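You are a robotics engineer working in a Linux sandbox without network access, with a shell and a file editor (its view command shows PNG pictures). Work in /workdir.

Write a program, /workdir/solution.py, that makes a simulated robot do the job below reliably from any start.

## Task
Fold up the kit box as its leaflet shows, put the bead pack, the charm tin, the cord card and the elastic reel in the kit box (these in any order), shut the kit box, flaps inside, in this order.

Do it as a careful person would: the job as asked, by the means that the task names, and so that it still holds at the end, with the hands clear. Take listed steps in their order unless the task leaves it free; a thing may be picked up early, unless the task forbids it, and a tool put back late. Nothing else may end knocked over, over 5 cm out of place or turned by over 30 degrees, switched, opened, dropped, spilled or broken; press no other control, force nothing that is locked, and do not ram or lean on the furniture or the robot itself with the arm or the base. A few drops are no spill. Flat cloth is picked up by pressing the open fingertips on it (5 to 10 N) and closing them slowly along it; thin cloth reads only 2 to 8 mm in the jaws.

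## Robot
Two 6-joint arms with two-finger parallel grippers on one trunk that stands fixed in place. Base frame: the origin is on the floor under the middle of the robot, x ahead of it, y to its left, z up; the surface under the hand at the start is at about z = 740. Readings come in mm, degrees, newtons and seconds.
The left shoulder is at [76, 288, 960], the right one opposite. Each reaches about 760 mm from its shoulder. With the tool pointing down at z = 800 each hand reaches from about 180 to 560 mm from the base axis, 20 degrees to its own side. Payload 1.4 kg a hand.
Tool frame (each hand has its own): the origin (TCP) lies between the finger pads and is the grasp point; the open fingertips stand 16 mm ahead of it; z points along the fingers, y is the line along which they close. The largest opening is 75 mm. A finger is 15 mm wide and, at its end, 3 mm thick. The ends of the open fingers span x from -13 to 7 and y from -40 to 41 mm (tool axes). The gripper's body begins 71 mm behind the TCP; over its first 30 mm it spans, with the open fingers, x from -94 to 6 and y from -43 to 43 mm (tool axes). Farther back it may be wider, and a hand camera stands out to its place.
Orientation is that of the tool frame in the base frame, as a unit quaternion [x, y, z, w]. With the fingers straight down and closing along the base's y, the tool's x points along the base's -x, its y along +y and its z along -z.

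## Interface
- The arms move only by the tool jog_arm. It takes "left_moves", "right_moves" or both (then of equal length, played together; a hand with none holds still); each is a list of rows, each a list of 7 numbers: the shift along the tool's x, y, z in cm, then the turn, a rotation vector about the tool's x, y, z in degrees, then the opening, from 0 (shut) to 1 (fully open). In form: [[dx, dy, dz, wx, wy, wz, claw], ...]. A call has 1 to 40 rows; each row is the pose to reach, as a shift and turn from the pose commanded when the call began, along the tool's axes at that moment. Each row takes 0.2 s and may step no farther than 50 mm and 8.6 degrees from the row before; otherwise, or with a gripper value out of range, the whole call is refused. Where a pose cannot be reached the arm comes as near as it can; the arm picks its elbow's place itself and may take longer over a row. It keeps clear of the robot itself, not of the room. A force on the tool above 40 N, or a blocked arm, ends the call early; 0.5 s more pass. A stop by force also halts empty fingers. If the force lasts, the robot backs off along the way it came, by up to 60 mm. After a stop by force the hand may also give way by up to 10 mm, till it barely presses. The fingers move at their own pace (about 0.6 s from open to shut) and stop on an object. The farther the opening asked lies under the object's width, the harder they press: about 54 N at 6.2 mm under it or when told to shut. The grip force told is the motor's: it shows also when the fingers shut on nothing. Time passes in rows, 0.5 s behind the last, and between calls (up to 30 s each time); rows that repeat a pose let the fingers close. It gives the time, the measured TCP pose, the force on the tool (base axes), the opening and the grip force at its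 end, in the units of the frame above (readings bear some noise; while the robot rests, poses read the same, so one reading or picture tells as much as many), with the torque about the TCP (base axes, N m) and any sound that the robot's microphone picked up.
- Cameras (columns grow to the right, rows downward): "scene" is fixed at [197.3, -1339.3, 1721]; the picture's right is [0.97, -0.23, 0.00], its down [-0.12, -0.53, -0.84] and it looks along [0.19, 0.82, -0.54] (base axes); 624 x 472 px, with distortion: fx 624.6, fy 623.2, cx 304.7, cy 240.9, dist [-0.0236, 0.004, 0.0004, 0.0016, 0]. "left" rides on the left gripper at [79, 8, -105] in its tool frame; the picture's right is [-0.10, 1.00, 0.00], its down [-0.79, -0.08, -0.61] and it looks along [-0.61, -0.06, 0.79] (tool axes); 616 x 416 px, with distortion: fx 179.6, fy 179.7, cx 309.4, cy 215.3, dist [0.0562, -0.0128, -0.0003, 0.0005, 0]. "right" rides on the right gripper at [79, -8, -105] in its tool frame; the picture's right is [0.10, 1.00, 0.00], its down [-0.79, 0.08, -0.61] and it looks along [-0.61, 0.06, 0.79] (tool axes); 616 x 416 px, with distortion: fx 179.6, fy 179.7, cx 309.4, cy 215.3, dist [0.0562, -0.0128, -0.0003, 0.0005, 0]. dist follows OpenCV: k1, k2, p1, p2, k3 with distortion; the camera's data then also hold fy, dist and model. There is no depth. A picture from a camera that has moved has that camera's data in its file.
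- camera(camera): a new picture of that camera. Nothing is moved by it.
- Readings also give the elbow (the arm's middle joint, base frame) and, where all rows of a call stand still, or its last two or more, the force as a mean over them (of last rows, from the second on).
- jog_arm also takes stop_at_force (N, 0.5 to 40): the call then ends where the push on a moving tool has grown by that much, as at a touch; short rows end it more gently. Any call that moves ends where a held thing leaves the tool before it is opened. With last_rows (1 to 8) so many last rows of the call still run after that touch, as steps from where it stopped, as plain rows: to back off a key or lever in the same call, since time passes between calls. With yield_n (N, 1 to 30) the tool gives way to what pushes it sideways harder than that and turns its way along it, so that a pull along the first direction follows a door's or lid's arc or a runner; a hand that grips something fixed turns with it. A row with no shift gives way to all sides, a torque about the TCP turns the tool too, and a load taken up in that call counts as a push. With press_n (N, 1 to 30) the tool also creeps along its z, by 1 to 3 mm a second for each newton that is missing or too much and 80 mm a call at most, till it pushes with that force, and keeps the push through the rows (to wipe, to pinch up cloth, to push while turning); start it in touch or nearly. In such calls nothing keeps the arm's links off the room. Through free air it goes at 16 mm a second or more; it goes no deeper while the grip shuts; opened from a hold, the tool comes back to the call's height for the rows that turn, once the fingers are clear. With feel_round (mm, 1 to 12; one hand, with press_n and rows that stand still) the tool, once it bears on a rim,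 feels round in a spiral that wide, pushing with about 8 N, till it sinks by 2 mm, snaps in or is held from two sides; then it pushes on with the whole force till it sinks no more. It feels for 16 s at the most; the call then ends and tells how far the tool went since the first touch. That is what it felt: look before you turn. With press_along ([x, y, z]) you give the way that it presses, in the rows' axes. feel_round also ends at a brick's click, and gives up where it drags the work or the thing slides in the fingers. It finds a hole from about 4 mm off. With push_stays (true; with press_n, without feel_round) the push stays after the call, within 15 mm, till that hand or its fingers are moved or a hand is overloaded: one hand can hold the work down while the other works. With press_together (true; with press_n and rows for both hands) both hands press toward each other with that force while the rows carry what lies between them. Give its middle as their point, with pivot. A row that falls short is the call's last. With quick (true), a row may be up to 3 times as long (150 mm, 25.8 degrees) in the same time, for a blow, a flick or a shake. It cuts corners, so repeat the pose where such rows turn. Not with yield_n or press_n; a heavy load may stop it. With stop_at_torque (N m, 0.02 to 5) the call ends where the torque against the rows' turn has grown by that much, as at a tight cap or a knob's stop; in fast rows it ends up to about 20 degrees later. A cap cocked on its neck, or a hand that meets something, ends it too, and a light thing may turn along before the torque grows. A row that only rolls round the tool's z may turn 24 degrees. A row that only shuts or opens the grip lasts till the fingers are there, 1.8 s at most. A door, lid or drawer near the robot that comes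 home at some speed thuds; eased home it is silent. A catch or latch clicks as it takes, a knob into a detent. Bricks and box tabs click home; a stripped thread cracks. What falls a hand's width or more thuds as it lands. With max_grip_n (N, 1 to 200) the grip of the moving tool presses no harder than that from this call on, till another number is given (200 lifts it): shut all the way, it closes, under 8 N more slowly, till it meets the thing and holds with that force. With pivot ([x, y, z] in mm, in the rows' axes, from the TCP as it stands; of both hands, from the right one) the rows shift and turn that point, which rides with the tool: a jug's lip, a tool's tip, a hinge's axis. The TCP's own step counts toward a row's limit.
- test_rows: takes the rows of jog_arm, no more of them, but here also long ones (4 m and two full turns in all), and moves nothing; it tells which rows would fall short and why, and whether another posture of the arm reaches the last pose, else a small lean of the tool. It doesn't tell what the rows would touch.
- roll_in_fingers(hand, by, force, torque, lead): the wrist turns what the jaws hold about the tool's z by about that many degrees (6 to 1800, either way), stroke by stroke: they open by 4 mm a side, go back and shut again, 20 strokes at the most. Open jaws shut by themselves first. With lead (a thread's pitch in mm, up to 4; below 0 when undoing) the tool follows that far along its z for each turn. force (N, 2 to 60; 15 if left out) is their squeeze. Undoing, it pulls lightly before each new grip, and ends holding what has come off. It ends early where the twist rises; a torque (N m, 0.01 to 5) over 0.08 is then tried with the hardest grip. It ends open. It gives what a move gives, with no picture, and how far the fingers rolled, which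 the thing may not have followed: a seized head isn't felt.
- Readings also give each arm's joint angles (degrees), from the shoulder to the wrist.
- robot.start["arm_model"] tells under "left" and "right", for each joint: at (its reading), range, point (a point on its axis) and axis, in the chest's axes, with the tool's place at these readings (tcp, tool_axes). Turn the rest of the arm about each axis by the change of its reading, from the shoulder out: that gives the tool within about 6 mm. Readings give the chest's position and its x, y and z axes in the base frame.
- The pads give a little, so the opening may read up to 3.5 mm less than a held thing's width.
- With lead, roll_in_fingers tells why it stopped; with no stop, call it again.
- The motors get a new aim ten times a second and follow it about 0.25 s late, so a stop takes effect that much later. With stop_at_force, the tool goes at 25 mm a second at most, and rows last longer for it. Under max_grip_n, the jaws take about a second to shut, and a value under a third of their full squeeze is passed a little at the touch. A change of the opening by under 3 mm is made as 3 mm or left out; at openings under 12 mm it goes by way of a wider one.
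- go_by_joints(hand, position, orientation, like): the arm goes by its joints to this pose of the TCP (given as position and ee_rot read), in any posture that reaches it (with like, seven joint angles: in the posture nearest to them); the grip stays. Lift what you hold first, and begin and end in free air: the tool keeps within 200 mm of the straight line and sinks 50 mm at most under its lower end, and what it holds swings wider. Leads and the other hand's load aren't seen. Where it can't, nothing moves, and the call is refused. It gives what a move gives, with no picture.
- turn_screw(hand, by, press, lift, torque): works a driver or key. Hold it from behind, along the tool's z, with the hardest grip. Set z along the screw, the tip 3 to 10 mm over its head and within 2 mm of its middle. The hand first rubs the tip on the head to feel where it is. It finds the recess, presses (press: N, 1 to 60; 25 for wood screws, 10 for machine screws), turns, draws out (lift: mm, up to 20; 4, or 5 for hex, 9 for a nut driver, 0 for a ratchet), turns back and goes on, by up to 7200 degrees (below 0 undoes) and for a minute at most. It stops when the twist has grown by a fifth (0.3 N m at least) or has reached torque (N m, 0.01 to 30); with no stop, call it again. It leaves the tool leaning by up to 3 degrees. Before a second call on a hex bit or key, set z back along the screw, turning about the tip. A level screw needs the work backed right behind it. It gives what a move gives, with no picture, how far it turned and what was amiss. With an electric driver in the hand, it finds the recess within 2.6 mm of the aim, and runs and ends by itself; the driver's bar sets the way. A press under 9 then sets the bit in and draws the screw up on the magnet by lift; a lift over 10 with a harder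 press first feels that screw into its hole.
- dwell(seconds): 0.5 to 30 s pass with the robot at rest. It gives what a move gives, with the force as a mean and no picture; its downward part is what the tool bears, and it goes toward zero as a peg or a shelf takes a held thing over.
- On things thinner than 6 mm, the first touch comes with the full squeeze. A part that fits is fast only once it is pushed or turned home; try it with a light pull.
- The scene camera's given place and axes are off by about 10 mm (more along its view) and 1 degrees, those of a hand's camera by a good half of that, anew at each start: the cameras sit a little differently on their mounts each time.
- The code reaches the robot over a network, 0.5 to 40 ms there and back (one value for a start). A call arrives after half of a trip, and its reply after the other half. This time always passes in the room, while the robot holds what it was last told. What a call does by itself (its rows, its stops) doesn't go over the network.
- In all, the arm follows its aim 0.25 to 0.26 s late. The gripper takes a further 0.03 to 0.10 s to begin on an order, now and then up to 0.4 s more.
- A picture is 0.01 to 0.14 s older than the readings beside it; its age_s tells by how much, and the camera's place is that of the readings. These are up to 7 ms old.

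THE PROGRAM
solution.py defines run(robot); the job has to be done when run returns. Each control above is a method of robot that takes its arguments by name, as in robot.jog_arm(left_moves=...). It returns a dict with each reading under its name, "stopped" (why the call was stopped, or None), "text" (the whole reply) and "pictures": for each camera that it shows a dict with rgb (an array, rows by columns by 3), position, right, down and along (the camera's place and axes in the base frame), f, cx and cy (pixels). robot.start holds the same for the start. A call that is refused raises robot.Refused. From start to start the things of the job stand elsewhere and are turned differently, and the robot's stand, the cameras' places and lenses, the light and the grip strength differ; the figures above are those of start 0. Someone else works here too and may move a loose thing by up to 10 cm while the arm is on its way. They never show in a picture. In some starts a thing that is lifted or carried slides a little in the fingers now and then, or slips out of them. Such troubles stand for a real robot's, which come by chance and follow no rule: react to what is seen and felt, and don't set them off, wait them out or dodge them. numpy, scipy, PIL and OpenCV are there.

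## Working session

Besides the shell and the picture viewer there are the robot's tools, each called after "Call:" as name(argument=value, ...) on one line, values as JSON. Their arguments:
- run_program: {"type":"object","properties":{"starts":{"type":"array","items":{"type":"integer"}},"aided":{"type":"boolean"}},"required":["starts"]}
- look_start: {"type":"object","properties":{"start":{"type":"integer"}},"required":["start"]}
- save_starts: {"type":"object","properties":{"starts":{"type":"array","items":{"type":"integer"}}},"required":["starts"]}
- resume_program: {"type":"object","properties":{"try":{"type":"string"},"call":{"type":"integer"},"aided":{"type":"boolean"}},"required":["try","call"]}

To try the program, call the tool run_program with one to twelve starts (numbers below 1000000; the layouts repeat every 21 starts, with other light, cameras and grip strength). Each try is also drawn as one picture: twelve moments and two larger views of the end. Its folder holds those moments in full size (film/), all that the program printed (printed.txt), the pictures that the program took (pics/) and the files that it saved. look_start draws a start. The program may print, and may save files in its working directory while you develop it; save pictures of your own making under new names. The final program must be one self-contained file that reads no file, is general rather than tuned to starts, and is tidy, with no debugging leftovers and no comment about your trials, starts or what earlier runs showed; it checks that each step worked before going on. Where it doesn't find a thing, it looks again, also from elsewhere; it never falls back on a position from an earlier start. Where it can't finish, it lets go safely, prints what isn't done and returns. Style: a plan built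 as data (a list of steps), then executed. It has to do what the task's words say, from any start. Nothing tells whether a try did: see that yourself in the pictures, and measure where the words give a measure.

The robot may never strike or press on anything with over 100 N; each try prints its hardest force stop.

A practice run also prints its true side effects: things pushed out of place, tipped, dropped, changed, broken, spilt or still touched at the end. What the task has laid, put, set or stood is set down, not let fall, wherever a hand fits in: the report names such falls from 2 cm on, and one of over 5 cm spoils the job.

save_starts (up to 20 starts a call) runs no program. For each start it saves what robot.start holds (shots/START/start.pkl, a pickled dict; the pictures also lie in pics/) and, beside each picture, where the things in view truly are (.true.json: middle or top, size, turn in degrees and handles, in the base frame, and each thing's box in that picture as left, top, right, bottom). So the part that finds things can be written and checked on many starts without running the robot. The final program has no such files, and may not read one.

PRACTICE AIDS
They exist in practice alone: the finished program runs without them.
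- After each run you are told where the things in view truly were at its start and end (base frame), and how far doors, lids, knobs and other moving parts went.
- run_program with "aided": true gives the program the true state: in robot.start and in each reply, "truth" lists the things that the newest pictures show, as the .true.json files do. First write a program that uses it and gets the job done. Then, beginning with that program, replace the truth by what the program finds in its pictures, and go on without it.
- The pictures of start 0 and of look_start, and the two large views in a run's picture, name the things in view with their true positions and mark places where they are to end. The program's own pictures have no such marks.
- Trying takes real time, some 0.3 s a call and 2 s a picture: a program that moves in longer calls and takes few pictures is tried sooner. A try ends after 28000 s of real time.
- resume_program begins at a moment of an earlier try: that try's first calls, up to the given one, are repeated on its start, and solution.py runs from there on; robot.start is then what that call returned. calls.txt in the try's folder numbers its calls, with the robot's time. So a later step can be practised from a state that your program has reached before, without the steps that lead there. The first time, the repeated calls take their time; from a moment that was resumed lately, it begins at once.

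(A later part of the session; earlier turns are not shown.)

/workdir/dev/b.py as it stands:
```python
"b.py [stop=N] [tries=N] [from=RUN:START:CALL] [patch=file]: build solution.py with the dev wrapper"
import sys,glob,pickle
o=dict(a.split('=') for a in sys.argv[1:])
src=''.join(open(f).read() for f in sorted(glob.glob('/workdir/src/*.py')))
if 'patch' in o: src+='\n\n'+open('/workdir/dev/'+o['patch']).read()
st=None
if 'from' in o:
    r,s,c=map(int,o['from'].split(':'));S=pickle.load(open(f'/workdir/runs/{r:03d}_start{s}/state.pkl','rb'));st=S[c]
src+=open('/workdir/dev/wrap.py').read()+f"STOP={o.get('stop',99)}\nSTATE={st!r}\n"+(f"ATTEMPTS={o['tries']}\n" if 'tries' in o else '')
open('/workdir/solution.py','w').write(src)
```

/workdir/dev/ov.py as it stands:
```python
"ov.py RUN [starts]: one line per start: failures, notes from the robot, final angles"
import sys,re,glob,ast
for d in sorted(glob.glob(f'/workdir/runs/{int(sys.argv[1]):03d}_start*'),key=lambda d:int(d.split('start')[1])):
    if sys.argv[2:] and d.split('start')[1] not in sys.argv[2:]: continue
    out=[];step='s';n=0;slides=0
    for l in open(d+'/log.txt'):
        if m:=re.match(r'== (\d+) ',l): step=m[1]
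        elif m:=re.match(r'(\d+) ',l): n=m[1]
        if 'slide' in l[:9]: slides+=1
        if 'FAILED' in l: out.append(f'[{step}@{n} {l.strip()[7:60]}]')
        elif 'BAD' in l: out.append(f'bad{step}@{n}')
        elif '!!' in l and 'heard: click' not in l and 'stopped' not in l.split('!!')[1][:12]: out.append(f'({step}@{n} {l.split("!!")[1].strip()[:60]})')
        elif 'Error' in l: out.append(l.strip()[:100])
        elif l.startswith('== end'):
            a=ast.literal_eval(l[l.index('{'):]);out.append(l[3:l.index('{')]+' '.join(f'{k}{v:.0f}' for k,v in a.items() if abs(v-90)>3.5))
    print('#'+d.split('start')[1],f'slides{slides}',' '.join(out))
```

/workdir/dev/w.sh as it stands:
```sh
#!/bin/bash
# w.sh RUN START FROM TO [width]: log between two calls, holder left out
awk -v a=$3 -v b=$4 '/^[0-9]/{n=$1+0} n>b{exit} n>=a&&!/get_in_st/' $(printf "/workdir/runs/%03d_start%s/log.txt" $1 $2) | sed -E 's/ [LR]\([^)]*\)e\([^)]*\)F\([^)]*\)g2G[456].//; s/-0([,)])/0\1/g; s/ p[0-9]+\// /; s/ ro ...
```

```bash
cd /workdir && python3 dev/ov.py 80; bash dev/w.sh 080 135 0 999 200 | tail -60
```

```text
#135 slides0 end @224 354s real 360s iw97 wt82 lw1 bw-0 lid0 flap0 rw0dev/w.sh: line 3: printf: 080: invalid octal number
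awk: fatal: cannot open file `/workdir/runs/000_start135/log.txt' for reading: No such file or directory
```

```bash
cd /workdir && cat src/i_steps.py
```

```text
# ---------------------------------------------------------------- the steps

class Step:
    """A step has a title, the angles at which it leaves creases, the angles to try when looking how they stand,
    teams of hands that can do it, and a way to perform it."""
    title, result, ranges, known_teams = "", {}, {}, None

    def card(self, done=False, without=(), also=None):
        """Points on the card as it stands before or after this step, with some creases bent otherwise."""
        angles = {name: angle for step in PLAN[:PLAN.index(self) + done] for name, angle in step.result.items()}
        return card_points({**angles, **(also or {})}, without)

    def teams(self, job):
        self.known_teams = self.known_teams or self.find_teams()
        return self.known_teams

    def take_stock(self, job):
        """See how things stand after a failure; gives whether the step is done after all."""
        job.review(self.ranges)
        return False


class FoldUp(Step):
    """Bend a flat panel so far that it springs back to where it belongs.

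    One finger presses the card onto the table, the other grips the panel's edge, and a roll of the hand takes the
    edge up.  Each such stroke leaves the panel steeper, till the jaws can shut and so fold it over.
    """
    LEVEL, ROLL, PRESS, DEEPEST = -2.3, 27.0, 21.0, 42.0

    def __init__(self, name, bend, rest, short, alongs):
        self.name, self.bend, self.rest, self.short, self.alongs = name, bend, rest, short, alongs
        self.title, self.result, self.width = f"fold up the {name}", {name: rest}, PANELS[name].width
        self.ranges = {name: np.arange(0, rest + 25, 3)}
        self.push = -self.PRESS * Z - 3 * PANELS[name].outward

    def find_teams(self):
        first, last = self.inside(0), self.inside(90)
        keys = [(first, self.LEVEL, OPENING), (first, self.ROLL, OPENING), (last, self.ROLL, 10)]
        return [(part,) for hand in HANDS for part in clear_of(self.card(without=[self.name]), parts(
            hand, partial(astride, self.name), keys, self.alongs, (14, 22, 7), (1, -1), gap=OPENING, push=self.push))]

    def inside(self, angle, spare=5.0):
        """How far inside the crease the inner finger stands, so that the outer one clears a panel at this angle."""
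        return min(OPENING - spare - self.width * cos(angle), self.DEEPEST)

    def opening(self, inside, roll, angle):
        """The opening at which the outer finger touches the panel: at its edge first, later on its face."""
        if angle < 90 + roll:
            return inside * cos(roll) + self.width * cos(angle - roll)
        return (inside * sin(angle) + HALF_CARD * (1 + cos(angle))) / sin(angle - roll)

    def stroke(self, arms, part, begin, inside):
        """Take the panel on from an angle; gives the angle to which it was to be bent."""
        hand, flat = part.hand, begin < 10
        at, push, start = partial(part.stroke, inside), {hand: self.push}, self.LEVEL * flat

        def lifted(roll):
            slope = sin(begin - start) + inside * (sin(roll) - sin(start)) / self.width
            return roll + np.degrees(np.arcsin(min(slope, 0.95)))

        def grip(roll, squeeze, **options):
            gap = self.opening(inside, roll, lifted(roll))
            told = max(gap - 12, self.opening(inside, roll, roll + 78), last)
            arms.go({hand: at(roll, gap)}, push, {hand: told}, degrees=2, max_grip_n=squeeze, **options)

        closing = lifted(self.ROLL) > self.ROLL + 55
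        end = self.bend if closing else lifted(self.ROLL)
        last = self.opening(inside, self.ROLL, end) - (1 if closing else 7)
        arms.go({hand: shift(z=8) @ at(start, OPENING)})
        arms.go({hand: shift(z=-1) @ at(start, OPENING)}, {hand: -1.5 * Z}, mm=4, hold=1)
        arms.go({hand: at(start, OPENING)}, {hand: -self.PRESS * Z})
        before = np.inf
        while arms.gap(hand) < before - 1.5:
            before = arms.gap(hand)
            grip(start, 13, hold=2)
        grip(13, 13 if flat else 12)
        grip(self.ROLL, 13 if flat else 8)
        if closing:
            arms.go({hand: at(self.ROLL, last)}, push, {hand: last}, mm=2.5, hold=2, gradually=True, max_grip_n=13)
            arms.wait(12 if end > 140 else 0.5)
        arms.go({hand: at(self.ROLL, arms.gap(hand))}, {hand: -8 * Z})
        arms.go({hand: at(self.ROLL, OPENING)}, {hand: -4 * Z}, {hand: OPENING}, mm=12, gradually=True, max_grip_n=200)
        return end

    def perform(self, job, part):
        arms, tracker, above = job.arms, job.tracker, part.stroke(self.inside(0), 0, OPENING)
        job.approach({part.hand: above}, gap={part.hand: OPENING})
        spare = 5.0
        while spare < 10:
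            begin = tracker.angles[self.name]
            end = self.stroke(arms, part, begin, self.inside(begin, spare))
            arms.go({part.hand: [shift(z=35) @ arms.aim(part.hand), shift(z=85) @ above]}, hold=1)
            job.measure({self.name: np.arange(max(begin - 9, 0), max(0.6 * end, begin) + 12, 3)}, mm=8)
            if tracker.angles[self.name] > self.rest - self.short:
                return
            spare += 2.5 * (tracker.angles[self.name] < begin + 4)
        raise Failed(f"it stands at {tracker.angles[self.name]:.0f} degrees")


class FoldEar(Step):
    """Swing an ear in past its place, so that it springs back to lie along the wall."""

    def __init__(self, hand, end):
        self.hand, self.name, self.side = hand, f"{hand} {end} ear", f"{hand} side"
        self.title, self.result = f"fold in the {self.name}", {self.name: 88}
        self.ranges = {self.side: np.arange(58, 97, 4), self.name: np.arange(-8, 121, 6)}

    def with_holders(self, workers):
        spots = [(-SIGN[self.hand] * x, 0) for x in (35, 15)]
        return pairs(clear_of(self.card(without=[self.name]), workers, -3),
                     clear_of(self.card(done=True), holders(OTHER[self.hand], spots, OUTWARD[OTHER[self.hand]])))

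    def check(self, job):
        job.tracker.expect_angles(self.result)
        angles = job.review(self.ranges)
        if angles[self.name] < 74:
            raise Failed(f"it stands at {angles[self.name]:.0f} degrees")


class FoldBackEar(FoldEar):
    def __init__(self, hand):
        super().__init__(hand, "back")

    def find_teams(self):
        keys = [(-45, 45), (25,), (90,), (165,)]
        return self.with_holders(parts(self.hand, partial(at_back_ear, self.hand), keys, (50, 25, 75), (0, 18)))

    def perform(self, job, worker, holder):
        arms, hand, stroke = job.arms, self.hand, worker.stroke
        job.approach({hand: stroke(-45, 45), holder.hand: holder.stroke()})
        job.hold(holder, 10)
        arms.go({hand: stroke(-45, 45)})
        for begin, end in ((-20, 25), (25, 80), (80, 140), (140, 165)):
            push = 1.2 * np.array([-SIGN[hand] * cos(end), -sin(end), 0])
            arms.go({hand: [stroke(angle) for angle in np.linspace(begin, end, 6)[1:]]}, push={hand: push}, mm=10)
        arms.go({hand: [stroke(angle) for angle in (140, 115, 90, 70)]}, mm=15)
        self.check(job)


class FoldFrontEar(FoldEar):
    def __init__(self, hand):
        super().__init__(hand, "front")

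    def find_teams(self):
        keys = [(-5,), (90,), (170,)]
        return self.with_holders(parts(self.hand, partial(on_front_ear, self.hand), keys, (10, 25, 40), (10, 24), gap=6))

    def perform(self, job, worker, holder):
        arms, hand, stroke = job.arms, self.hand, worker.stroke
        begin = job.tracker.angles[self.name] - 5
        job.approach({hand: stroke(begin), holder.hand: holder.stroke()}, gap={hand: 42})
        job.hold(holder, 10)
        arms.go({hand: stroke(begin)})
        arms.go({hand: stroke(begin + 15)}, gap={hand: 22})
        arms.go({hand: stroke(begin + 35)}, gap={hand: 6}, hold=3)
        arms.go({hand: [stroke(angle) for angle in np.linspace(begin + 45, 170, 14)]}, mm=10, degrees=8, hold=2)
        arms.go({hand: [stroke(angle) for angle in (160, 140, 120, 100, 88)]}, gap={hand: 12}, degrees=8)
        self.check(job)


class LockFront(Step):
    """Raise the front wall, roll the inner wall over the ears and press its tabs into their slots."""
    title, result = "raise and lock the front wall", {"front wall": 90, "wall top": 81, "inner wall": 98}
    ranges = {"front wall": np.arange(0, 91, 6), "wall top": (0, 28, 54, 80), "inner wall": np.arange(0, 99, 14)}
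    TILT = about(np.array([0.0, 260.0, 0.0]), X, -5.5)

    def find_teams(self):
        keys, teams = [(-8,), (12,), (90,), (150,), (200,), (250,)], []
        for hand, s in SIGN.items():
            workers = parts(hand, at_front, keys, (-s, s), s * np.array([10, -15, 35, -35]), (25, 12, 38))
            grips = parts(OTHER[hand], on_side, [()], (OTHER[hand], hand), (90, 270), (15, 28), (42, 30), push=-9 * Z)
            teams += pairs(workers, grips, 25)
        return teams

    def get_under(self, arms, worker, holder):
        """Tip the front off the table and slide the other hand's fingers under it."""
        wedge, grip = worker.stroke(12), holder.stroke()
        wedge = shift(z=8 - tip_of(wedge)[2]) @ wedge
        arms.go({holder.hand: self.TILT @ grip, worker.hand: shift(y=-32, z=40) @ wedge})
        arms.go({worker.hand: shift(y=-28) @ wedge})
        arms.go({worker.hand: wedge}, mm=8)
        arms.go({holder.hand: grip, worker.hand: wedge}, {holder.hand: (0, -2, -2), worker.hand: (0, 2, 2)}, mm=5, hold=2)

    @staticmethod
    def upright(worker, y, z):
        side, along, pitch = worker.stroke.args
        return reach((along, y, z), turn(Y, side * pitch) @ attitude(270, 0, 0, side))

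    @staticmethod
    def take_up(job, worker, wall, curl):
        """Raise a front that is curled already with the outer finger, and bring the inner one down on it."""
        arms, hand, at = job.arms, worker.hand, partial(round_front, *worker.stroke.args)
        stages = np.linspace(min(90 + curl, 200), 220, 6)
        path = [at(stages[0], angle, OPENING)[0] for angle in np.linspace(wall, 90, 5)]
        first = shift(y=-10, z=-2) @ path[0]
        arms.go({hand: shift(z=30) @ first @ shift(z=-60)}, gap={hand: OPENING})
        arms.go({hand: [first @ shift(z=-60), first]}, mm=15)
        job.braced(hand, path, 3 * Y, mm=6)
        job.steer({hand: path[-1]}, 2)
        for stage in stages:
            T, gap = at(stage)
            push = np.array([0, np.interp(stage, [170, 220], [4, 0]), -np.interp(stage, stages[[0, 2]], [0, 5])])
            job.braced(hand, T, push, gap={hand: gap}, mm=4, hold=1, gradually=True)
        return stages[-1]

    def roll(self, job, worker, begin, between):
        """Push the front up and over.  Where the inner wall lands on an ear, shutting the jaws levers it past."""
        hand, stroke = worker.hand, worker.stroke
        for _ in range(3):
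            contact = partial(front_contact, stroke.args[1])
            stage = job.follow(hand, stroke, contact, front_force, begin, 250, front_gap, between)
            if stage > 235:
                return
            if stage < 165:
                break
            begin = 185
            job.braced(hand, self.upright(worker, -57, 36), -5 * Z, gap={hand: 17}, mm=4, hold=3)
            job.braced(hand, stroke(begin), np.zeros(3), gap={hand: front_gap(begin)}, mm=5, hold=1, gradually=True)
        raise Failed("the inner wall does not go over")

    def squeeze(self, arms, worker):
        """Shut the jaws on the walls low down, where the tabs do not jam on the floor."""
        hand, at = worker.hand, partial(self.upright, worker)
        for force in (4, 8, 12):
            arms.go({hand: at(-53, 5)}, {hand: -force * Z}, {hand: 32}, mm=4, hold=2, max_grip_n=200)
            arms.go({hand: at(-61, 6)}, gap={hand: 0}, mm=2.5, hold=3, gradually=True)
            if arms.gap(hand) < 12:
                return
        raise Failed("the inner wall jams on the floor")

    def grip_lightly(self, arms, worker):
        """Take the walls between the fingers high up, so lightly that the fingers can slide down them."""
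        hand, T = worker.hand, self.upright(worker, -61, 19)
        for most in (7.5, 10, 7.5, 9):
            arms.go({hand: T}, gap={hand: 17}, mm=6, hold=1)
            arms.go({hand: T}, gap={hand: 0}, hold=7, max_grip_n=most)
            if arms.gap(hand) < 11 and arms.reply[f"{hand}_grasp_force"] < 17:
                return

    def draw_in(self, arms, worker):
        """Slide down the squeezed walls, which draws the tabs into their slots."""
        hand, at = worker.hand, partial(self.upright, worker)
        for _ in range(3):
            self.squeeze(arms, worker)
            if not self.locked(arms):
                arms.go({hand: at(-61, 6)}, gap={hand: 17}, hold=1)
                self.grip_lightly(arms, worker)
                arms.go({hand: at(-61, 4)}, {hand: -17 * Z}, mm=3, hold=3)
                arms.go({hand: at(-61, 4)}, {hand: -12 * Z}, hold=2, max_grip_n=200)
            arms.go({hand: arms.pose(hand)}, hold=1)
            if self.locked(arms):
                break
        arms.go({hand: arms.aim(hand)}, gap={hand: 30}, hold=3)
        arms.go({hand: at(-61, 85)})

    def press_home(self, job, worker):
        """Press on the wall's top till the tabs click."""
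        arms, hand, at = job.arms, worker.hand, partial(self.upright, worker)
        arms.go({hand: at(-61, 85)}, gap={hand: 0}, hold=3)
        for y in (-60, -57, -63):
            arms.go({hand: at(y, 58)})
            job.steer({hand: at(y, 51)}, 2)
            level = arms.push(hand) * (1, 1, 0)
            for force in (2, 6, 12, 17):
                arms.go({hand: at(y, 46)}, {hand: level - force * Z}, hold=2)
                if self.locked(arms):
                    return
                if arms.tip(hand)[2] < 35:
                    break
            arms.rise(hand, height=62)

    @staticmethod
    def locked(arms):
        return arms.heard.count("click") > 1

    def perform(self, job, worker, holder):
        arms, angles, grip = job.arms, job.tracker.angles, holder.stroke()
        wall, curl = angles["front wall"], angles["wall top"] + angles["inner wall"]

        def keep_up():
            """The box goes with the hand that pinches it."""
            held = arms.frame @ arms.pose(holder.hand) @ inverse(grip)
            yaw = bearing(*held[:2, 0])
            corner = apply(held, tip_of(grip)) - turn(Z, yaw) @ tip_of(grip)
            job.tracker.expect_place((*corner[:2], yaw))
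            arms.frame = on_table(job.tracker.place)

        if not self.locked(arms):
            job.approach({holder.hand: grip, worker.hand: worker.stroke(-8)}, gap={holder.hand: 48})
            job.pinch(holder)
            if curl < 35:
                self.get_under(arms, worker, holder)
            arms.go({holder.hand: grip}, {holder.hand: -12 * Z})
            keep_up()
            if wall + curl < 240:
                self.roll(job, worker, 12 if curl < 35 else self.take_up(job, worker, wall, curl), keep_up)
            else:
                arms.go({worker.hand: [self.upright(worker, -54, z) for z in (80, 30)]}, gap={worker.hand: 42}, mm=15)
            self.draw_in(arms, worker)
            if not self.locked(arms):
                self.press_home(job, worker)
            job.ease(*HANDS)
            arms.go({holder.hand: arms.aim(holder.hand)}, gap={holder.hand: 24}, hold=2)
        if not self.locked(arms):
            raise Failed("the tabs did not click")
        job.tracker.expect_angles({**self.result, **{f"{h} {n}": 90 for h in HANDS for n in ("side", "front ear")}})
        job.review({})


class RaiseLid(Step):
    """Lift the lid by its flap, so that it stays far enough off the table for a hand to get behind it."""
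    title, result, SLOPE = "raise the lid", {"back wall": 37, "lid": 3}, 88
    ranges = {"back wall": np.arange(0, 57, 4), "lid": np.arange(-4, 33, 4)}

    def find_teams(self):
        workers = parts("left", on_flap, [(0,), (45,), (self.SLOPE,)], (0, -35, 35), (25, 36, 10), (1,), gap=34)
        upright = np.vstack([self.card(), self.card(also={"back wall": 80, "lid": 15})])
        spots = parts("right", pressing, [()], [(35, 8), (0, 0), (0, 18)], (270, 235), (32, 20), (6, 15, 32), (-1,),
                      push=-9 * Z)
        return pairs(workers, clear_of(upright, spots))

    def perform(self, job, worker, holder):
        arms, hand = job.arms, worker.hand
        stroke = partial(worker.stroke, flap=job.tracker.angles["flap"])
        begin = job.tracker.angles["back wall"] + job.tracker.angles["lid"]

        def contact(slope):
            return tip_of(stroke(slope)), unit(tip_of(stroke(slope + 2)) - tip_of(stroke(slope - 2)))

        job.approach({hand: stroke(begin, out=45), holder.hand: holder.stroke()}, gap={hand: 34})
        job.hold(holder, 10)
        arms.go({hand: stroke(begin, out=45)})
        arms.go({hand: stroke(begin)}, mm=12)
        job.grip(hand, stroke(begin), "flap")
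        job.follow(hand, stroke, contact, lambda slope: 2.0, begin, self.SLOPE, step=15)
        arms.wait(5)
        job.braced(hand, [stroke(slope) for slope in (75, 60, 45)], np.zeros(3), mm=20)
        arms.go({hand: stroke(45)}, gap={hand: 40}, hold=2)
        arms.go({hand: stroke(45, out=50)})
        job.tracker.expect_angles(self.result)
        angles = job.review(self.ranges)
        if angles["back wall"] < 22:
            raise Failed("the back wall does not stay up")


class Pack(Step):
    """Take a good from where it lies and set it down on the box's floor."""

    def __init__(self, name):
        self.name, self.good, self.title = name, GOODS[name], f"put the {name} in the box"

    def span(self, camera):
        """The good's size along the jaws, with the camera at a bearing from its length."""
        return self.good.length if camera % 180 else self.good.width

    def obstacles(self):
        """Points on the card and on the goods that are packed before this one."""
        points = [self.card()]
        for good in (step.good for step in PLAN[:PLAN.index(self)] if isinstance(step, Pack)):
            top = patch(np.subtract(good.slot, 40), np.add(good.slot, 40), 4, 3 + good.height - TABLE)
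            points.append(top[good.distance(top, (*good.slot, 0), good.length) < 0])
        return np.vstack(points)

    def best_pick(self, job, hand, camera, pitch):
        """The best grasp that can end with this attitude in the box, and its margin."""
        place, span = job.table.goods[self.name], self.span(camera)
        points = apply(inverse(on_table(place)) @ on_table(job.tracker.place), self.obstacles())
        cameras = camera + np.arange(0, 360, 20 if self.good.round else 180)
        rated = [(None, -np.inf)]
        for play in (24, 10):
            picks = parts(hand, grasp, [((0, 0), job.table.foot(place))], cameras, [pitch], gap=min(span + play, OPENING))
            rated += [(pick, job.planner.margin(pick, on_table([place]), self.name)[0] + pick.cost - 4 * (play < 24))
                      for pick in clear_of(points[norm(points) < 250], picks, 0)]
        return max(rated, key=lambda pair: pair[1])

    def teams(self, job):
        if self.name not in job.table.goods:
            self.find(job)
        teams, points = [], self.obstacles()
        for hand, camera in itertools.product(("right", "left"), (180, 270, 0, 90)):
            drops = parts(hand, grasp, [(self.good.slot, 3.0)], [camera], (21, 12, 30, 38), gap=self.span(camera) + 6)
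            for drop in clear_of(points, drops, 0):
                drop.cost += np.clip(7 - self.best_pick(job, hand, *drop.stroke.args)[1], 0, 50)
                drop.cost += (self.span(camera) > 50) + 2 * (hand == "left")
                teams.append((drop,))
        return teams

    def find(self, job):
        if not any(job.spot(self.name, job.view(views)) for views in SURVEY):
            raise Failed("it is not to be seen")

    def take_stock(self, job):
        goods = job.table.goods
        job.review({})
        goods.pop(self.name, None)
        self.find(job)
        inside = (abs(apply(inverse(job.arms.frame), [*goods[self.name][:2], TABLE])) < (85, 52, 1)).all()
        if inside:
            del goods[self.name]
        return inside

    def over(self, job, pick, place, height):
        return inverse(job.arms.frame) @ on_table(place) @ pick.stroke((0, 0), job.table.foot(place) + height)

    @staticmethod
    def headway(job, T, least):
        """How high a hand has to go between a pose and the box's floor; the lid may be in between."""
        return least if tip_of(T)[1] < 60 else job.headroom()

    def take(self, job, pick):
        """Look at the good on the way down, feel how high it stands, and shut the fingers on it."""
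        arms, goods, hand, name = job.arms, job.table.goods, pick.hand, self.name
        first = goods[name]

        def over(height):
            return self.over(job, pick, goods[name], height)

        def go_down(height, gap):
            if norm(goods[name][:2] - first[:2]) > 35:
                raise Failed("it has been moved")
            arms.go({hand: over(height)}, gap={hand: gap}, mm=15, hold=1)

        high = self.headway(job, over(0), 95)
        arms.rise(hand, height=max(high, self.headway(job, arms.pose(hand), 100)))
        arms.rise(OTHER[hand], height=job.headroom())
        arms.travel({hand: over(high), OTHER[hand]: None}, gap={hand: OPENING})
        arms.go({hand: over(85)})
        pictures = [arms.picture(hand)]
        if not any(job.spot(name, pictures, first, within=mm) for mm in (60, 130)):
            del goods[name]
            raise Failed("it is gone")
        go_down(42, OPENING)
        if job.spot(name, closer := [arms.picture(hand)], goods[name]):
            pictures = closer
        go_down(20, pick.gap)
        arms.go({hand: over(-9)}, {hand: -1.5 * Z}, mm=6, hold=1)
        higher = arms.tip(hand)[2] - job.table.foot(goods[name]) - HALF_CARD
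        if higher > 12:
            raise Failed("a finger stands on something")
        job.spot(name, pictures, goods[name], higher)
        arms.go({hand: over(higher)}, mm=5, hold=1)
        job.steer({hand: over(higher)})
        arms.go({hand: over(higher)}, {hand: arms.push(hand)}, {hand: 0.0}, hold=6, max_grip_n=16)
        return goods.pop(name)

    @staticmethod
    def set_down(arms, hand, T):
        arms.go({hand: shift(z=6) @ T}, mm=12)
        arms.go({hand: shift(z=-2) @ T}, push={hand: -1.5 * Z}, mm=3, hold=1)
        held = arms.gap(hand)
        arms.go({hand: arms.pose(hand)}, gap={hand: held + 9}, hold=3, max_grip_n=200)
        arms.rise(hand, height=100)
        return held

    def perform(self, job, drop):
        arms, hand, (camera, pitch) = job.arms, drop.hand, drop.stroke.args

        def check(gap):
            if abs(gap - self.span(camera)) > 7:
                raise Failed("it is not between the fingers")

        pick = self.best_pick(job, hand, camera, pitch)[0]
        if pick is None:
            raise Failed("there is no room for the fingers")
        source = self.take(job, pick)
        check(arms.gap(hand))
        try:
            high = self.headway(job, arms.pose(hand), 62)
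            arms.go({hand: self.over(job, pick, source, high - BOARD.height)}, mm=20)
            check(arms.gap(hand))
            arms.travel({hand: drop.stroke(self.good.slot, high), OTHER[hand]: None})
            check(arms.gap(hand))
            job.look_again(hand)
            arms.go({hand: drop.stroke(self.good.slot, 52)}, mm=10, hold=1)
            check(self.set_down(arms, hand, drop.stroke(self.good.slot, 3)))
        except Failed:
            if arms.laden(hand):
                arms.rise(hand, height=job.headroom())
                arms.travel({hand: self.over(job, pick, source, 64)})
                self.set_down(arms, hand, self.over(job, pick, source, 0))
            raise


class Shut(Step):
    """Push the lid over, steer its flap behind the front wall with a finger, and press it down."""
    title, result = "shut the box", {"back wall": 90, "lid": 90, "flap": 90}
    ranges = {"back wall": np.arange(26, 95, 4), "lid": np.arange(0, 101, 4)}
    RADIUS, SPRUNG = 60.0, {"back wall": 50, "lid": 48, "flap": 58}     # where it is pushed; how it stands if let go

    def find_teams(self):
        pushers = parts("left", on_lid, [(37, 3, self.RADIUS, 60, 20), (90, 40, self.RADIUS, 40),
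                                         (90, 65, self.RADIUS, 35), (90, 90, self.RADIUS, 35)], (15, 28, 0), (1,))
        guides = parts("right", before_box, [(-45, 43, 60), (-45, 43, 60), (-96, 59, 13), (-50, 51, 13)], (14, 22, 30), (-1,))
        return pairs(pushers, guides)

    def take_stock(self, job):
        angles = job.review(self.ranges)
        return angles["back wall"] + angles["lid"] >= 174

    @staticmethod
    def tuck(job, stroke, front, depth):
        """Sweep the flap in with the right finger and slide it down that finger; gives whether the lid went home."""
        arms, steer = job.arms, partial(job.steer, most=(4, 7, 9))
        arms.go({"right": front(-98, 59, 13)}, mm=12)
        arms.go({"left": stroke(157)}, push={"left": (0, -1, -2)}, mm=5)
        steer({"left": stroke(159), "right": front(-94, 59, 13)}, 2)
        for y, z, more in ((-78, 59, 0), (-72, 56, 0.4), (-66, 54, 0.6), (-60, 52, 0.6), (-55, 51, 0.5)):
            steer({"left": stroke(158), "right": front(y, z, 13)}, ahead={"right": more * Y})
        for _ in range(5):
            steer({"right": front(depth - 50, 51, 13)})
            if arms.tip("right")[1] > depth - 53:
                break
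        for raised in (162, 166, 169, 171, 171, 171):
            steer({"left": stroke(raised), "right": front(depth - 51, 51, 13)})
            if arms.tip("right")[1] < -59:
                break
            if arms.tip("left")[2] < 62.5:
                arms.go({"left": stroke(174), "right": front(-80, 56, 13)}, push={"left": (0, -2, -5)}, mm=8)
                steer({"left": stroke(179)}, 3, most=(2, 2.5, 8))
                return arms.tip("left")[2] < 50.5
        return False

    def perform(self, job, pusher, guide):
        arms, tracker, front = job.arms, job.tracker, guide.stroke
        wall, lid = tracker.angles["back wall"], tracker.angles["lid"]

        def stroke(raised, off=0.0):
            back = min(raised - lid, 91)
            return pusher.stroke(back, raised - back, self.RADIUS, np.interp(raised, [45, 140], [60, 35]), off)

        def contact(raised):
            return tip_of(stroke(raised)), unit(tip_of(stroke(raised + 4)) - tip_of(stroke(raised - 4)))

        behind = stroke(wall + lid, 14)
        job.approach({"left": shift(y=85) @ behind, "right": front(-45, 43, 60)})
        arms.go({"left": shift(y=70, z=25) @ behind, "right": front(-45, 52, 60)})
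        arms.go({"right": front(-45, 43, 60)}, push={"right": (0, 1, -12)}, mm=5, hold=2)
        arms.go({"left": behind}, mm=15)
        tracker.expect_angles(self.SPRUNG)
        if job.follow("left", stroke, contact, lambda raised: 2.0, wall + lid, 153, step=15) < 145:
            raise Failed("the wings do not go in")
        arms.go({"left": stroke(154), "right": front(-45, 48, 60)}, push={"left": (0, -1.2, -2.5)})
        job.steer({"left": stroke(154), "right": front(-47, 54, 60)}, 2)
        arms.go({"right": [front(-75, 60, 60), front(-100, 64, 45)]}, mm=12, push={"right": arms.push("right")})
        if not any(self.tuck(job, stroke, front, depth) for depth in (0, 2, 4)):
            raise Failed("the flap does not go in")
        job.ease("left")
        tracker.expect_angles(self.result)
        try:
            if not self.take_stock(job):
                raise Failed("the lid stands open")
        except Failed:
            tracker.expect_angles(self.SPRUNG)
            raise


PLAN = [
    FoldUp("left side", 160, 85, 12, (0, 25, -25)), FoldUp("right side", 160, 85, 12, (0, 25, -25)),
    FoldBackEar("left"), FoldFrontEar("left"), FoldBackEar("right"), FoldFrontEar("right"),
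    LockFront(),
    FoldUp("flap", 108, 58, 6, (0, 35, -35)),
    FoldUp("left wing", 167, 98, 6, (0, -12, 12)), FoldUp("right wing", 167, 98, 6, (0, -12, 12)),
    RaiseLid(),
    Pack("bead pack"), Pack("cord card"), Pack("charm tin"), Pack("elastic reel"),
    Shut(),
]
ATTEMPTS = 4


def attempt(job, steps):
    """Do the first of these steps; if it fails, look how things stand and try again, in another way if there is one."""
    team = ()
    for tried in range(ATTEMPTS):
        try:
            if tried:
                job.let_go()
                if steps[0].take_stock(job):
                    return
            team = job.make_ready(steps)
            return steps[0].perform(job, *team)
        except Failed as trouble:
            print(f"{steps[0].title}: {trouble}")
            for part in team:
                part.cost += 1.5
    raise Failed(f"{ATTEMPTS} tries did not do it")


def run(robot):
    job, todo = Job(robot), list(PLAN)
    try:
        job.survey()
        while todo:
            attempt(job, todo)
            todo.pop(0)
    except Failed as trouble:
        print(f"Giving up: {trouble}. Not done: {'; '.join(step.title for step in todo)}.")
    try:
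        job.let_go()
    except Failed as trouble:
        print(f"The hands may not be clear: {trouble}.")
```

```bash
cd /workdir && bash dev/w.sh 80 135 0 999 200 | tail -30; python3 dev/b.py; wc -l solution.py
```

```text
196 f R(32,-109,65)e(-2,1,2)F(0,2,2)g24 fw=56 box(0,1,5;-0;t3)
197 f R(34,-96,69)e(-1,1,2)F(0,2,2)g39 fw=72 box(0,1,4;-0;t2)
198 f R(36,-81,70)e(0,4,0)F(0,2,1)g45 fw=86 rfe=88 box(0,1,3;-0;t2)
199 f R(38,-72,71)e(1,2,1)F(0,3,0)g45 lfe=93 fw=91 rfe=92 box(1,2,1;1;t1)
200 f R(38,-62,69)e(0,4,3)F(0,4,-2)g48 lfe=103 LS=90 iw=13 wt=18 rfe=94
201 f R(38,-56,66)e(0,3,5)F(0,3,-3)g48 lfe=108 wt=28 rfe=96 box(1,2,-1;1;t0)
202 f R(37,-51,60)e(0,4,3)F(0,3,-4)g50 wt=42 rfe=99
203 f R(36,-46,54)e(0,5,2)F(0,2,-5)g46 iw=18 wt=53 rfe=102 RS=81
204 f R(35,-43,45)e(0,5,0)F(0,1,-6)g44 lfe=102 wt=71 RS=86
205 f R(36,-46,32)e(1,0,-6)F(0,-1,-6)g41 lfe=90 wt=97 rfe=93 RS=90
206 f R(32,-58,22)e(-1,-11,-5)F(0,-4,-7)g38 iw=47
207 f R(30,-60,20)e(-2,-5,5)F(0,-6,-3)g24G2 iw=59 rfe=91 box(-1,-3,-1;-2;t0)
208 draw_in/squeeze R(32,-49,6)e(-3,4,1)F(0,0,-4)g32G1 iw=54 fw=88
209 draw_in/squeeze R(35,-59,6)e(0,2,0)g8G48 iw=106 wt=74 RS=88
210 draw_in R(34,-58,6)e(-1,3,0)g17 iw=102 wt=77
211 draw_in/grip_ligh R(33,-62,15)e(-2,-1,-4)g17
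212 draw_in/grip_ligh R(34,-59,21)e(-1,2,2)g9G20 wt=79
213 draw_in/grip_ligh R(34,-59,22)e(-1,2,3)g17 iw=100
214 draw_in/grip_ligh R(34,-59,21)e(-1,2,2)g9G10
215 draw_in R(34,-56,9)e(-1,5,5)F(0,0,-16)g9G10 iw=98 wt=83 !! heard: click, click
216 draw_in R(35,-56,9)e(0,5,5)F(0,0,-12)g9G50
217 draw_in R(33,-58,5)e(-1,-1,-4)g9G50
218 draw_in R(32,-65,5)e(-2,-9,-4)g29
219 draw_in R(36,-63,85)e(1,-2,0)g29
220 ease L(-96,16,20)e(1,-2,3)g2G50 R(38,-66,86)e(2,-2,1)g29 box(0,2,1;-0;t0)
221 p1976 L(-96,16,20)e(1,-2,3)g24
222 review/rise L(-96,17,103)e(0,1,0)g24 R(37,-68,100)e(-1,-2,-2)g29
   look@224 ok n2 fit112,118 place(469,82,-5) off(-1,0,0;-0.8)
== 7 fold up the flap @224 354s real 360s
== end @224 354s real 360s {'lfe': 89.5, 'LS': 89.8, 'lbe': 89.6, 'iw': 96.6, 'fw': 89.4, 'wt': 82.3, 'lw': 0.6, 'bw': -0.1, 'rfe': 89.5, 'lid': 0.0, 'flap': 0.0, 'RS': 88.6, 'rbe': 89.1, 'rw': 0.0}
2478 solution.py
```

Call:
run_program(starts=[148,150,151,152,153,159,160,163,164,165,166,167], aided=true)

```text
start 148: the program ran to its end; ended at 758 s after 514 calls; force stops 0; side effects: none; picture: runs/081_start148/film.png
truly, at the start (base frame, mm): kit box middle [422.0, 62.0, 741.0], turned -123.0 degrees; bead pack middle [338.0, -139.0, 754.0], turned -127.0 degrees; kit box inside top [423.0, 61.0, 743.0], turned -123.0 degrees; charm tin middle [393.0, -182.0, 754.0], turned -127.0 degrees; cord card middle [453.0, -227.0, 754.0], turned -127.0 degrees; elastic reel middle [512.0, -273.0, 754.0], turned -127.0 degrees; kit box right front ear middle [284.0, 10.0, 741.0], turned to -0.0 degrees (shut 90.0, open 0.0); kit box wall top middle [329.0, 122.0, 741.0], turned to -0.0 degrees (shut 90.0, open 0.0); kit box inner wall middle [308.0, 135.0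, 741.0], turned to 0.0 degrees (shut 90.0, open 0.0); kit box front wall middle [350.0, 108.0, 741.0], turned to -0.0 degrees (shut 90.0, open 0.0); kit box right side middle [358.0, -37.0, 741.0], turned to 0.0 degrees (shut 90.0, open 0.0); beige goods board middle [425.0, -206.0, 743.0], turned -127.0 degrees; kit box right back ear middle [430.0, -83.0, 741.0], turned to 0.0 degrees (shut 90.0, open 0.0); kit box left front ear middle [412.0, 209.0, 741.0], turned to -0.0 degrees (shut 90.0, open 0.0); kit box back wall middle [494.0, 16.0, 741.0], turned to -0.0 degrees (shut 90.0, open 0.0); kit box right lid wing middle [506.0, -120.0, 741.0], turned to 0.0 degrees (shut 90.0, open 0.0)
truly, at the end (base frame, mm): kit box middle [436.0, 68.0, 741.0], turned -15.0 degrees; kit box inside top [436.0, 70.0, 743.0], turned -15.0 degrees; kit box wall top middle [420.0, 9.0, 785.0], turned to 84.2 degrees (shut 90.0, open 0.0); kit box lid middle [437.0, 75.0, 781.0], turned to 95.5 degrees (shut 90.0, open 0.0); kit box front wall middle [419.0, 6.0, 763.0], turned to 89.3 degrees (shut 90.0, open 0.0); kit box inner wall middle [421.0, 13.0, 764.0], turned to 94.8 degrees (shut 90.0, open 0.0); kit box lid flap middle [422.0, 17.0, 761.0], turned to 84.0 degrees (shut 90.0, open 0.0); kit box back wall middle [452.0, 131.0, 763.0], turned to 87.7 degrees (shut 90.0, open 0.0); kit box left front ear middle [353.0, 27.0, 763.0], turned to 89.5 degrees (shut 90.0, open 0.0); kit box left back ear middle [381.0, 146.0, 763.0], turned to 89.4 degrees (shut 90.0, open 0.0); kit box left lid wing middle [349.0, 96.0, 765.0], turned to 95.2 degrees (shut 90.0, open 0.0); kit box right side middle [529.0, 44.0, 763.0], turned to 89.9 degrees (shut 90.0, open 0.0); kit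 box left side middle [342.0, 93.0, 763.0], turned to 89.7 degrees (shut 90.0, open 0.0); beige goods board middle [425.0, -206.0, 743.0], turned -127.0 degrees; box leaflet middle [785.0, 105.0, 873.0], turned -84.0 degrees
truly, parts that move: kit box right front ear turns from 90 (shut) to 0 (open) degrees: -0 at the start, -13.8 to 165.1 on the way, 89.5 at the end; kit box wall top turns from 90 (shut) to 0 (open) degrees: -0 at the start, -0 to 98.1 on the way, 84.2 at the end; kit box inner wall turns from 90 (shut) to 0 (open) degrees: 0 at the start, 0 to 109.8 on the way, 94.8 at the end; kit box front wall turns from 90 (shut) to 0 (open) degrees: -0 at the start, -0 to 90.9 on the way, 89.3 at the end; kit box right side turns from 90 (shut) to 0 (open) degrees: 0 at the start, 0 to 140.9 on the way, 89.9 at the end; kit box right back ear turns from 90 (shut) to 0 (open) degrees: 0 at the start, -13.8 to 172 on the way, 89.4 at the end; kit box left front ear turns from 90 (shut) to 0 (open) degrees: -0 at the start, -10.5 to 164.1 on the way, 89.5 at the end; kit box back wall turns from 90 (shut) to 0 (open) degrees: -0 at the start, -0.3 to 90.6 on the way, 87.7 at the end

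start 150: the program ran to its end; ended at 875 s after 571 calls; force stops 0; side effects: none; picture: runs/081_start150/film.png
truly, at the start (base frame, mm): kit box middle [502.0, 113.0, 741.0], turned 12.0 degrees; bead pack middle [471.0, -227.0, 754.0], turned 45.0 degrees; kit box inside top [502.0, 115.0, 743.0], turned 12.0 degrees; charm tin middle [422.0, -178.0, 754.0], turned 46.0 degrees; cord card middle [368.0, -125.0, 754.0], turned 45.0 degrees; elastic reel middle [315.0, -73.0, 754.0], turned 46.0 degrees; kit box left side middle [386.0, 89.0, 741.0], turned to 0.0 degrees (shut 90.0, open 0.0); kit box left back ear middle [369.0, 172.0, 741.0], turned to 0.0 degrees (shut 90.0, open 0.0); kit box left front ear middle [405.0, 3.0, 741.0], turned to -0.0 degrees (shut 90.0, open 0.0); kit box left lid wing middle [361.0, 256.0, 741.0], turned to 0.0 degrees (shut 90.0, open 0.0); kit box back wall middle [484.0, 197.0, 741.0], turned to -0.0 degrees (shut 90.0, open 0.0); beige goods board middle [393.0, -150.0, 743.0], turned 45.0 degrees; kit box front wall middle [520.0, 29.0, 741.0], turned to -0.0 degrees (shut 90.0, open 0.0); kit box wall top middle [525.0, 5.0, 741.0], turned to -0.0 degrees (shut 90.0, open 0.0); kit box lid middle [467.0, 276.0, 741.0], turned to -0.0 degrees (shut 90.0, open 0.0); kit box inner wall middle [530.0, -19.0, 741.0], turned to 0.0 degrees (shut 90.0, open 0.0)
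truly, at the end (base frame, mm): kit box middle [377.0, 108.0, 741.0], turned -8.0 degrees; kit box inside top [378.0, 110.0, 743.0], turned -8.0 degrees; kit box lid middle [378.0, 115.0, 784.0], turned to 93.7 degrees (shut 90.0, open 0.0); kit box wall top middle [368.0, 47.0, 785.0], turned to 83.8 degrees (shut 90.0, open 0.0); kit box front wall middle [368.0, 44.0, 763.0], turned to 89.3 degrees (shut 90.0, open 0.0); kit box lid flap middle [370.0, 56.0, 765.0], turned to 85.8 degrees (shut 90.0, open 0.0); kit box inner wall middle [369.0, 51.0, 764.0], turned to 95.1 degrees (shut 90.0, open 0.0); kit box back wall middle [387.0, 172.0, 763.0], turned to 87.1 degrees (shut 90.0, open 0.0); kit box left front ear middle [300.0, 58.0, 763.0], turned to 89.5 degrees (shut 90.0, open 0.0); kit box left back ear middle [315.0, 179.0, 763.0], turned to 89.3 degrees (shut 90.0, open 0.0); kit box left lid wing middle [289.0, 125.0, 768.0], turned to 98.5 degrees (shut 90.0, open 0.0); kit box right side middle [473.0, 94.0, 763.0], turned to 89.6 degrees (shut 90.0, open 0.0); kit box left side middle [282.0, 122.0, 763.0], turned to 89.5 degrees (shut 90.0, open 0.0); beige goods board middle [393.0, -150.0, 743.0], turned 45.0 degrees
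truly, parts that move: kit box left side turns from 90 (shut) to 0 (open) degrees: 0 at the start, 0 to 137.4 on the way, 89.5 at the end; kit box left back ear turns from 90 (shut) to 0 (open) degrees: 0 at the start, -6.3 to 166.1 on the way, 89.3 at the end; kit box left front ear turns from 90 (shut) to 0 (open) degrees: -0 at the start, -6.3 to 164.8 on the way, 89.5 at the end; kit box left lid wing turns from 90 (shut) to 0 (open) degrees: 0 at the start, 0 to 165.1 on the way, 98.5 at the end; kit box back wall turns from 90 (shut) to 0 (open) degrees: -0 at the start, -0.2 to 90.6 on the way, 87.1 at the end; kit box front wall turns from 90 (shut) to 0 (open) degrees: -0 at the start, -0 to 91.2 on the way, 89.3 at the end; kit box wall top turns from 90 (shut) to 0 (open) degrees: -0 at the start, -0 to 94.1 on the way, 83.8 at the end; kit box lid turns from 90 (shut) to 0 (open) degrees: -0 at the start, -0.1 to 93.7 on the way, 93.7 at the end
put the charm tin in the box: it is not between the fingers
put the elastic reel in the box: it is not between the fingers

start 151: the program ran to its end; ended at 855 s after 560 calls; force stops 0; side effects: none; picture: runs/081_start151/film.png
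truly, at the start (base frame, mm): kit box middle [489.0, 150.0, 741.0], turned 45.0 degrees; bead pack middle [383.0, -135.0, 754.0], turned -94.0 degrees; kit box inside top [488.0, 151.0, 743.0], turned 45.0 degrees; charm tin middle [453.0, -140.0, 754.0], turned -94.0 degrees; cord card middle [527.0, -145.0, 754.0], turned -94.0 degrees; elastic reel middle [602.0, -150.0, 754.0], turned -94.0 degrees; beige goods board middle [493.0, -143.0, 743.0], turned -94.0 degrees; kit box left back ear middle [346.0, 126.0, 741.0], turned to 0.0 degrees (shut 90.0, open 0.0); kit box left lid wing middle [293.0, 192.0, 741.0], turned to 0.0 degrees (shut 90.0, open 0.0); kit box left side middle [406.0, 66.0, 741.0], turned to 0.0 degrees (shut 90.0, open 0.0); kit box left front ear middle [468.0, 4.0, 741.0], turned to -0.0 degrees (shut 90.0, open 0.0); kit box back wall middle [428.0, 210.0, 741.0], turned to -0.0 degrees (shut 90.0, open 0.0); kit box lid middle [371.0, 267.0, 741.0], turned to -0.0 degrees (shut 90.0, open 0.0); kit box lid flap middle [317.0, 321.0, 741.0], turned to 0.0 degrees (shut 90.0, open 0.0); kit box front wall middle [550.0, 89.0, 741.0], turned to -0.0 degrees (shut 90.0, open 0.0); kit box right lid wing middle [445.0, 345.0, 741.0], turned to 0.0 degrees (shut 90.0, open 0.0)
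truly, at the end (base frame, mm): kit box middle [387.0, 138.0, 741.0], turned -7.0 degrees; kit box inside top [387.0, 140.0, 743.0], turned -7.0 degrees; kit box lid middle [388.0, 145.0, 783.0], turned to 94.2 degrees (shut 90.0, open 0.0); kit box wall top middle [379.0, 78.0, 785.0], turned to 81.7 degrees (shut 90.0, open 0.0); kit box front wall middle [379.0, 74.0, 763.0], turned to 89.4 degrees (shut 90.0, open 0.0); kit box inner wall middle [380.0, 81.0, 764.0], turned to 97.3 degrees (shut 90.0, open 0.0); kit box lid flap middle [380.0, 86.0, 764.0], turned to 85.4 degrees (shut 90.0, open 0.0); kit box back wall middle [395.0, 203.0, 763.0], turned to 87.2 degrees (shut 90.0, open 0.0); kit box left front ear middle [311.0, 86.0, 763.0], turned to 89.5 degrees (shut 90.0, open 0.0); kit box left back ear middle [323.0, 208.0, 763.0], turned to 89.3 degrees (shut 90.0, open 0.0); kit box left lid wing middle [299.0, 154.0, 767.0], turned to 98.5 degrees (shut 90.0, open 0.0); kit box right side middle [483.0, 126.0, 763.0], turned to 89.7 degrees (shut 90.0, open 0.0); kit box left side middle [291.0, 150.0, 763.0], turned to 89.9 degrees (shut 90.0, open 0.0); beige goods board middle [493.0, -143.0, 743.0], turned -94.0 degrees
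truly, parts that move: kit box left back ear turns from 90 (shut) to 0 (open) degrees: 0 at the start, -27.9 to 172 on the way, 89.3 at the end; kit box left lid wing turns from 90 (shut) to 0 (open) degrees: 0 at the start, 0 to 164.9 on the way, 98.5 at the end; kit box left side turns from 90 (shut) to 0 (open) degrees: 0 at the start, 0 to 146.5 on the way, 89.9 at the end; kit box left front ear turns from 90 (shut) to 0 (open) degrees: -0 at the start, -27.9 to 162.6 on the way, 89.5 at the end; kit box back wall turns from 90 (shut) to 0 (open) degrees: -0 at the start, -0.3 to 90.6 on the way, 87.2 at the end; kit box lid turns from 90 (shut) to 0 (open) degrees: -0 at the start, -0 to 95.7 on the way, 94.2 at the end; kit box lid flap turns from 90 (shut) to 0 (open) degrees: 0 at the start, 0 to 109.8 on the way, 85.4 at the end; kit box front wall turns from 90 (shut) to 0 (open) degrees: -0 at the start, -0 to 91 on the way, 89.4 at the end

start 152: the program ran to its end; ended at 859 s after 588 calls; force stops 0; side effects: none; picture: runs/081_start152/film.png
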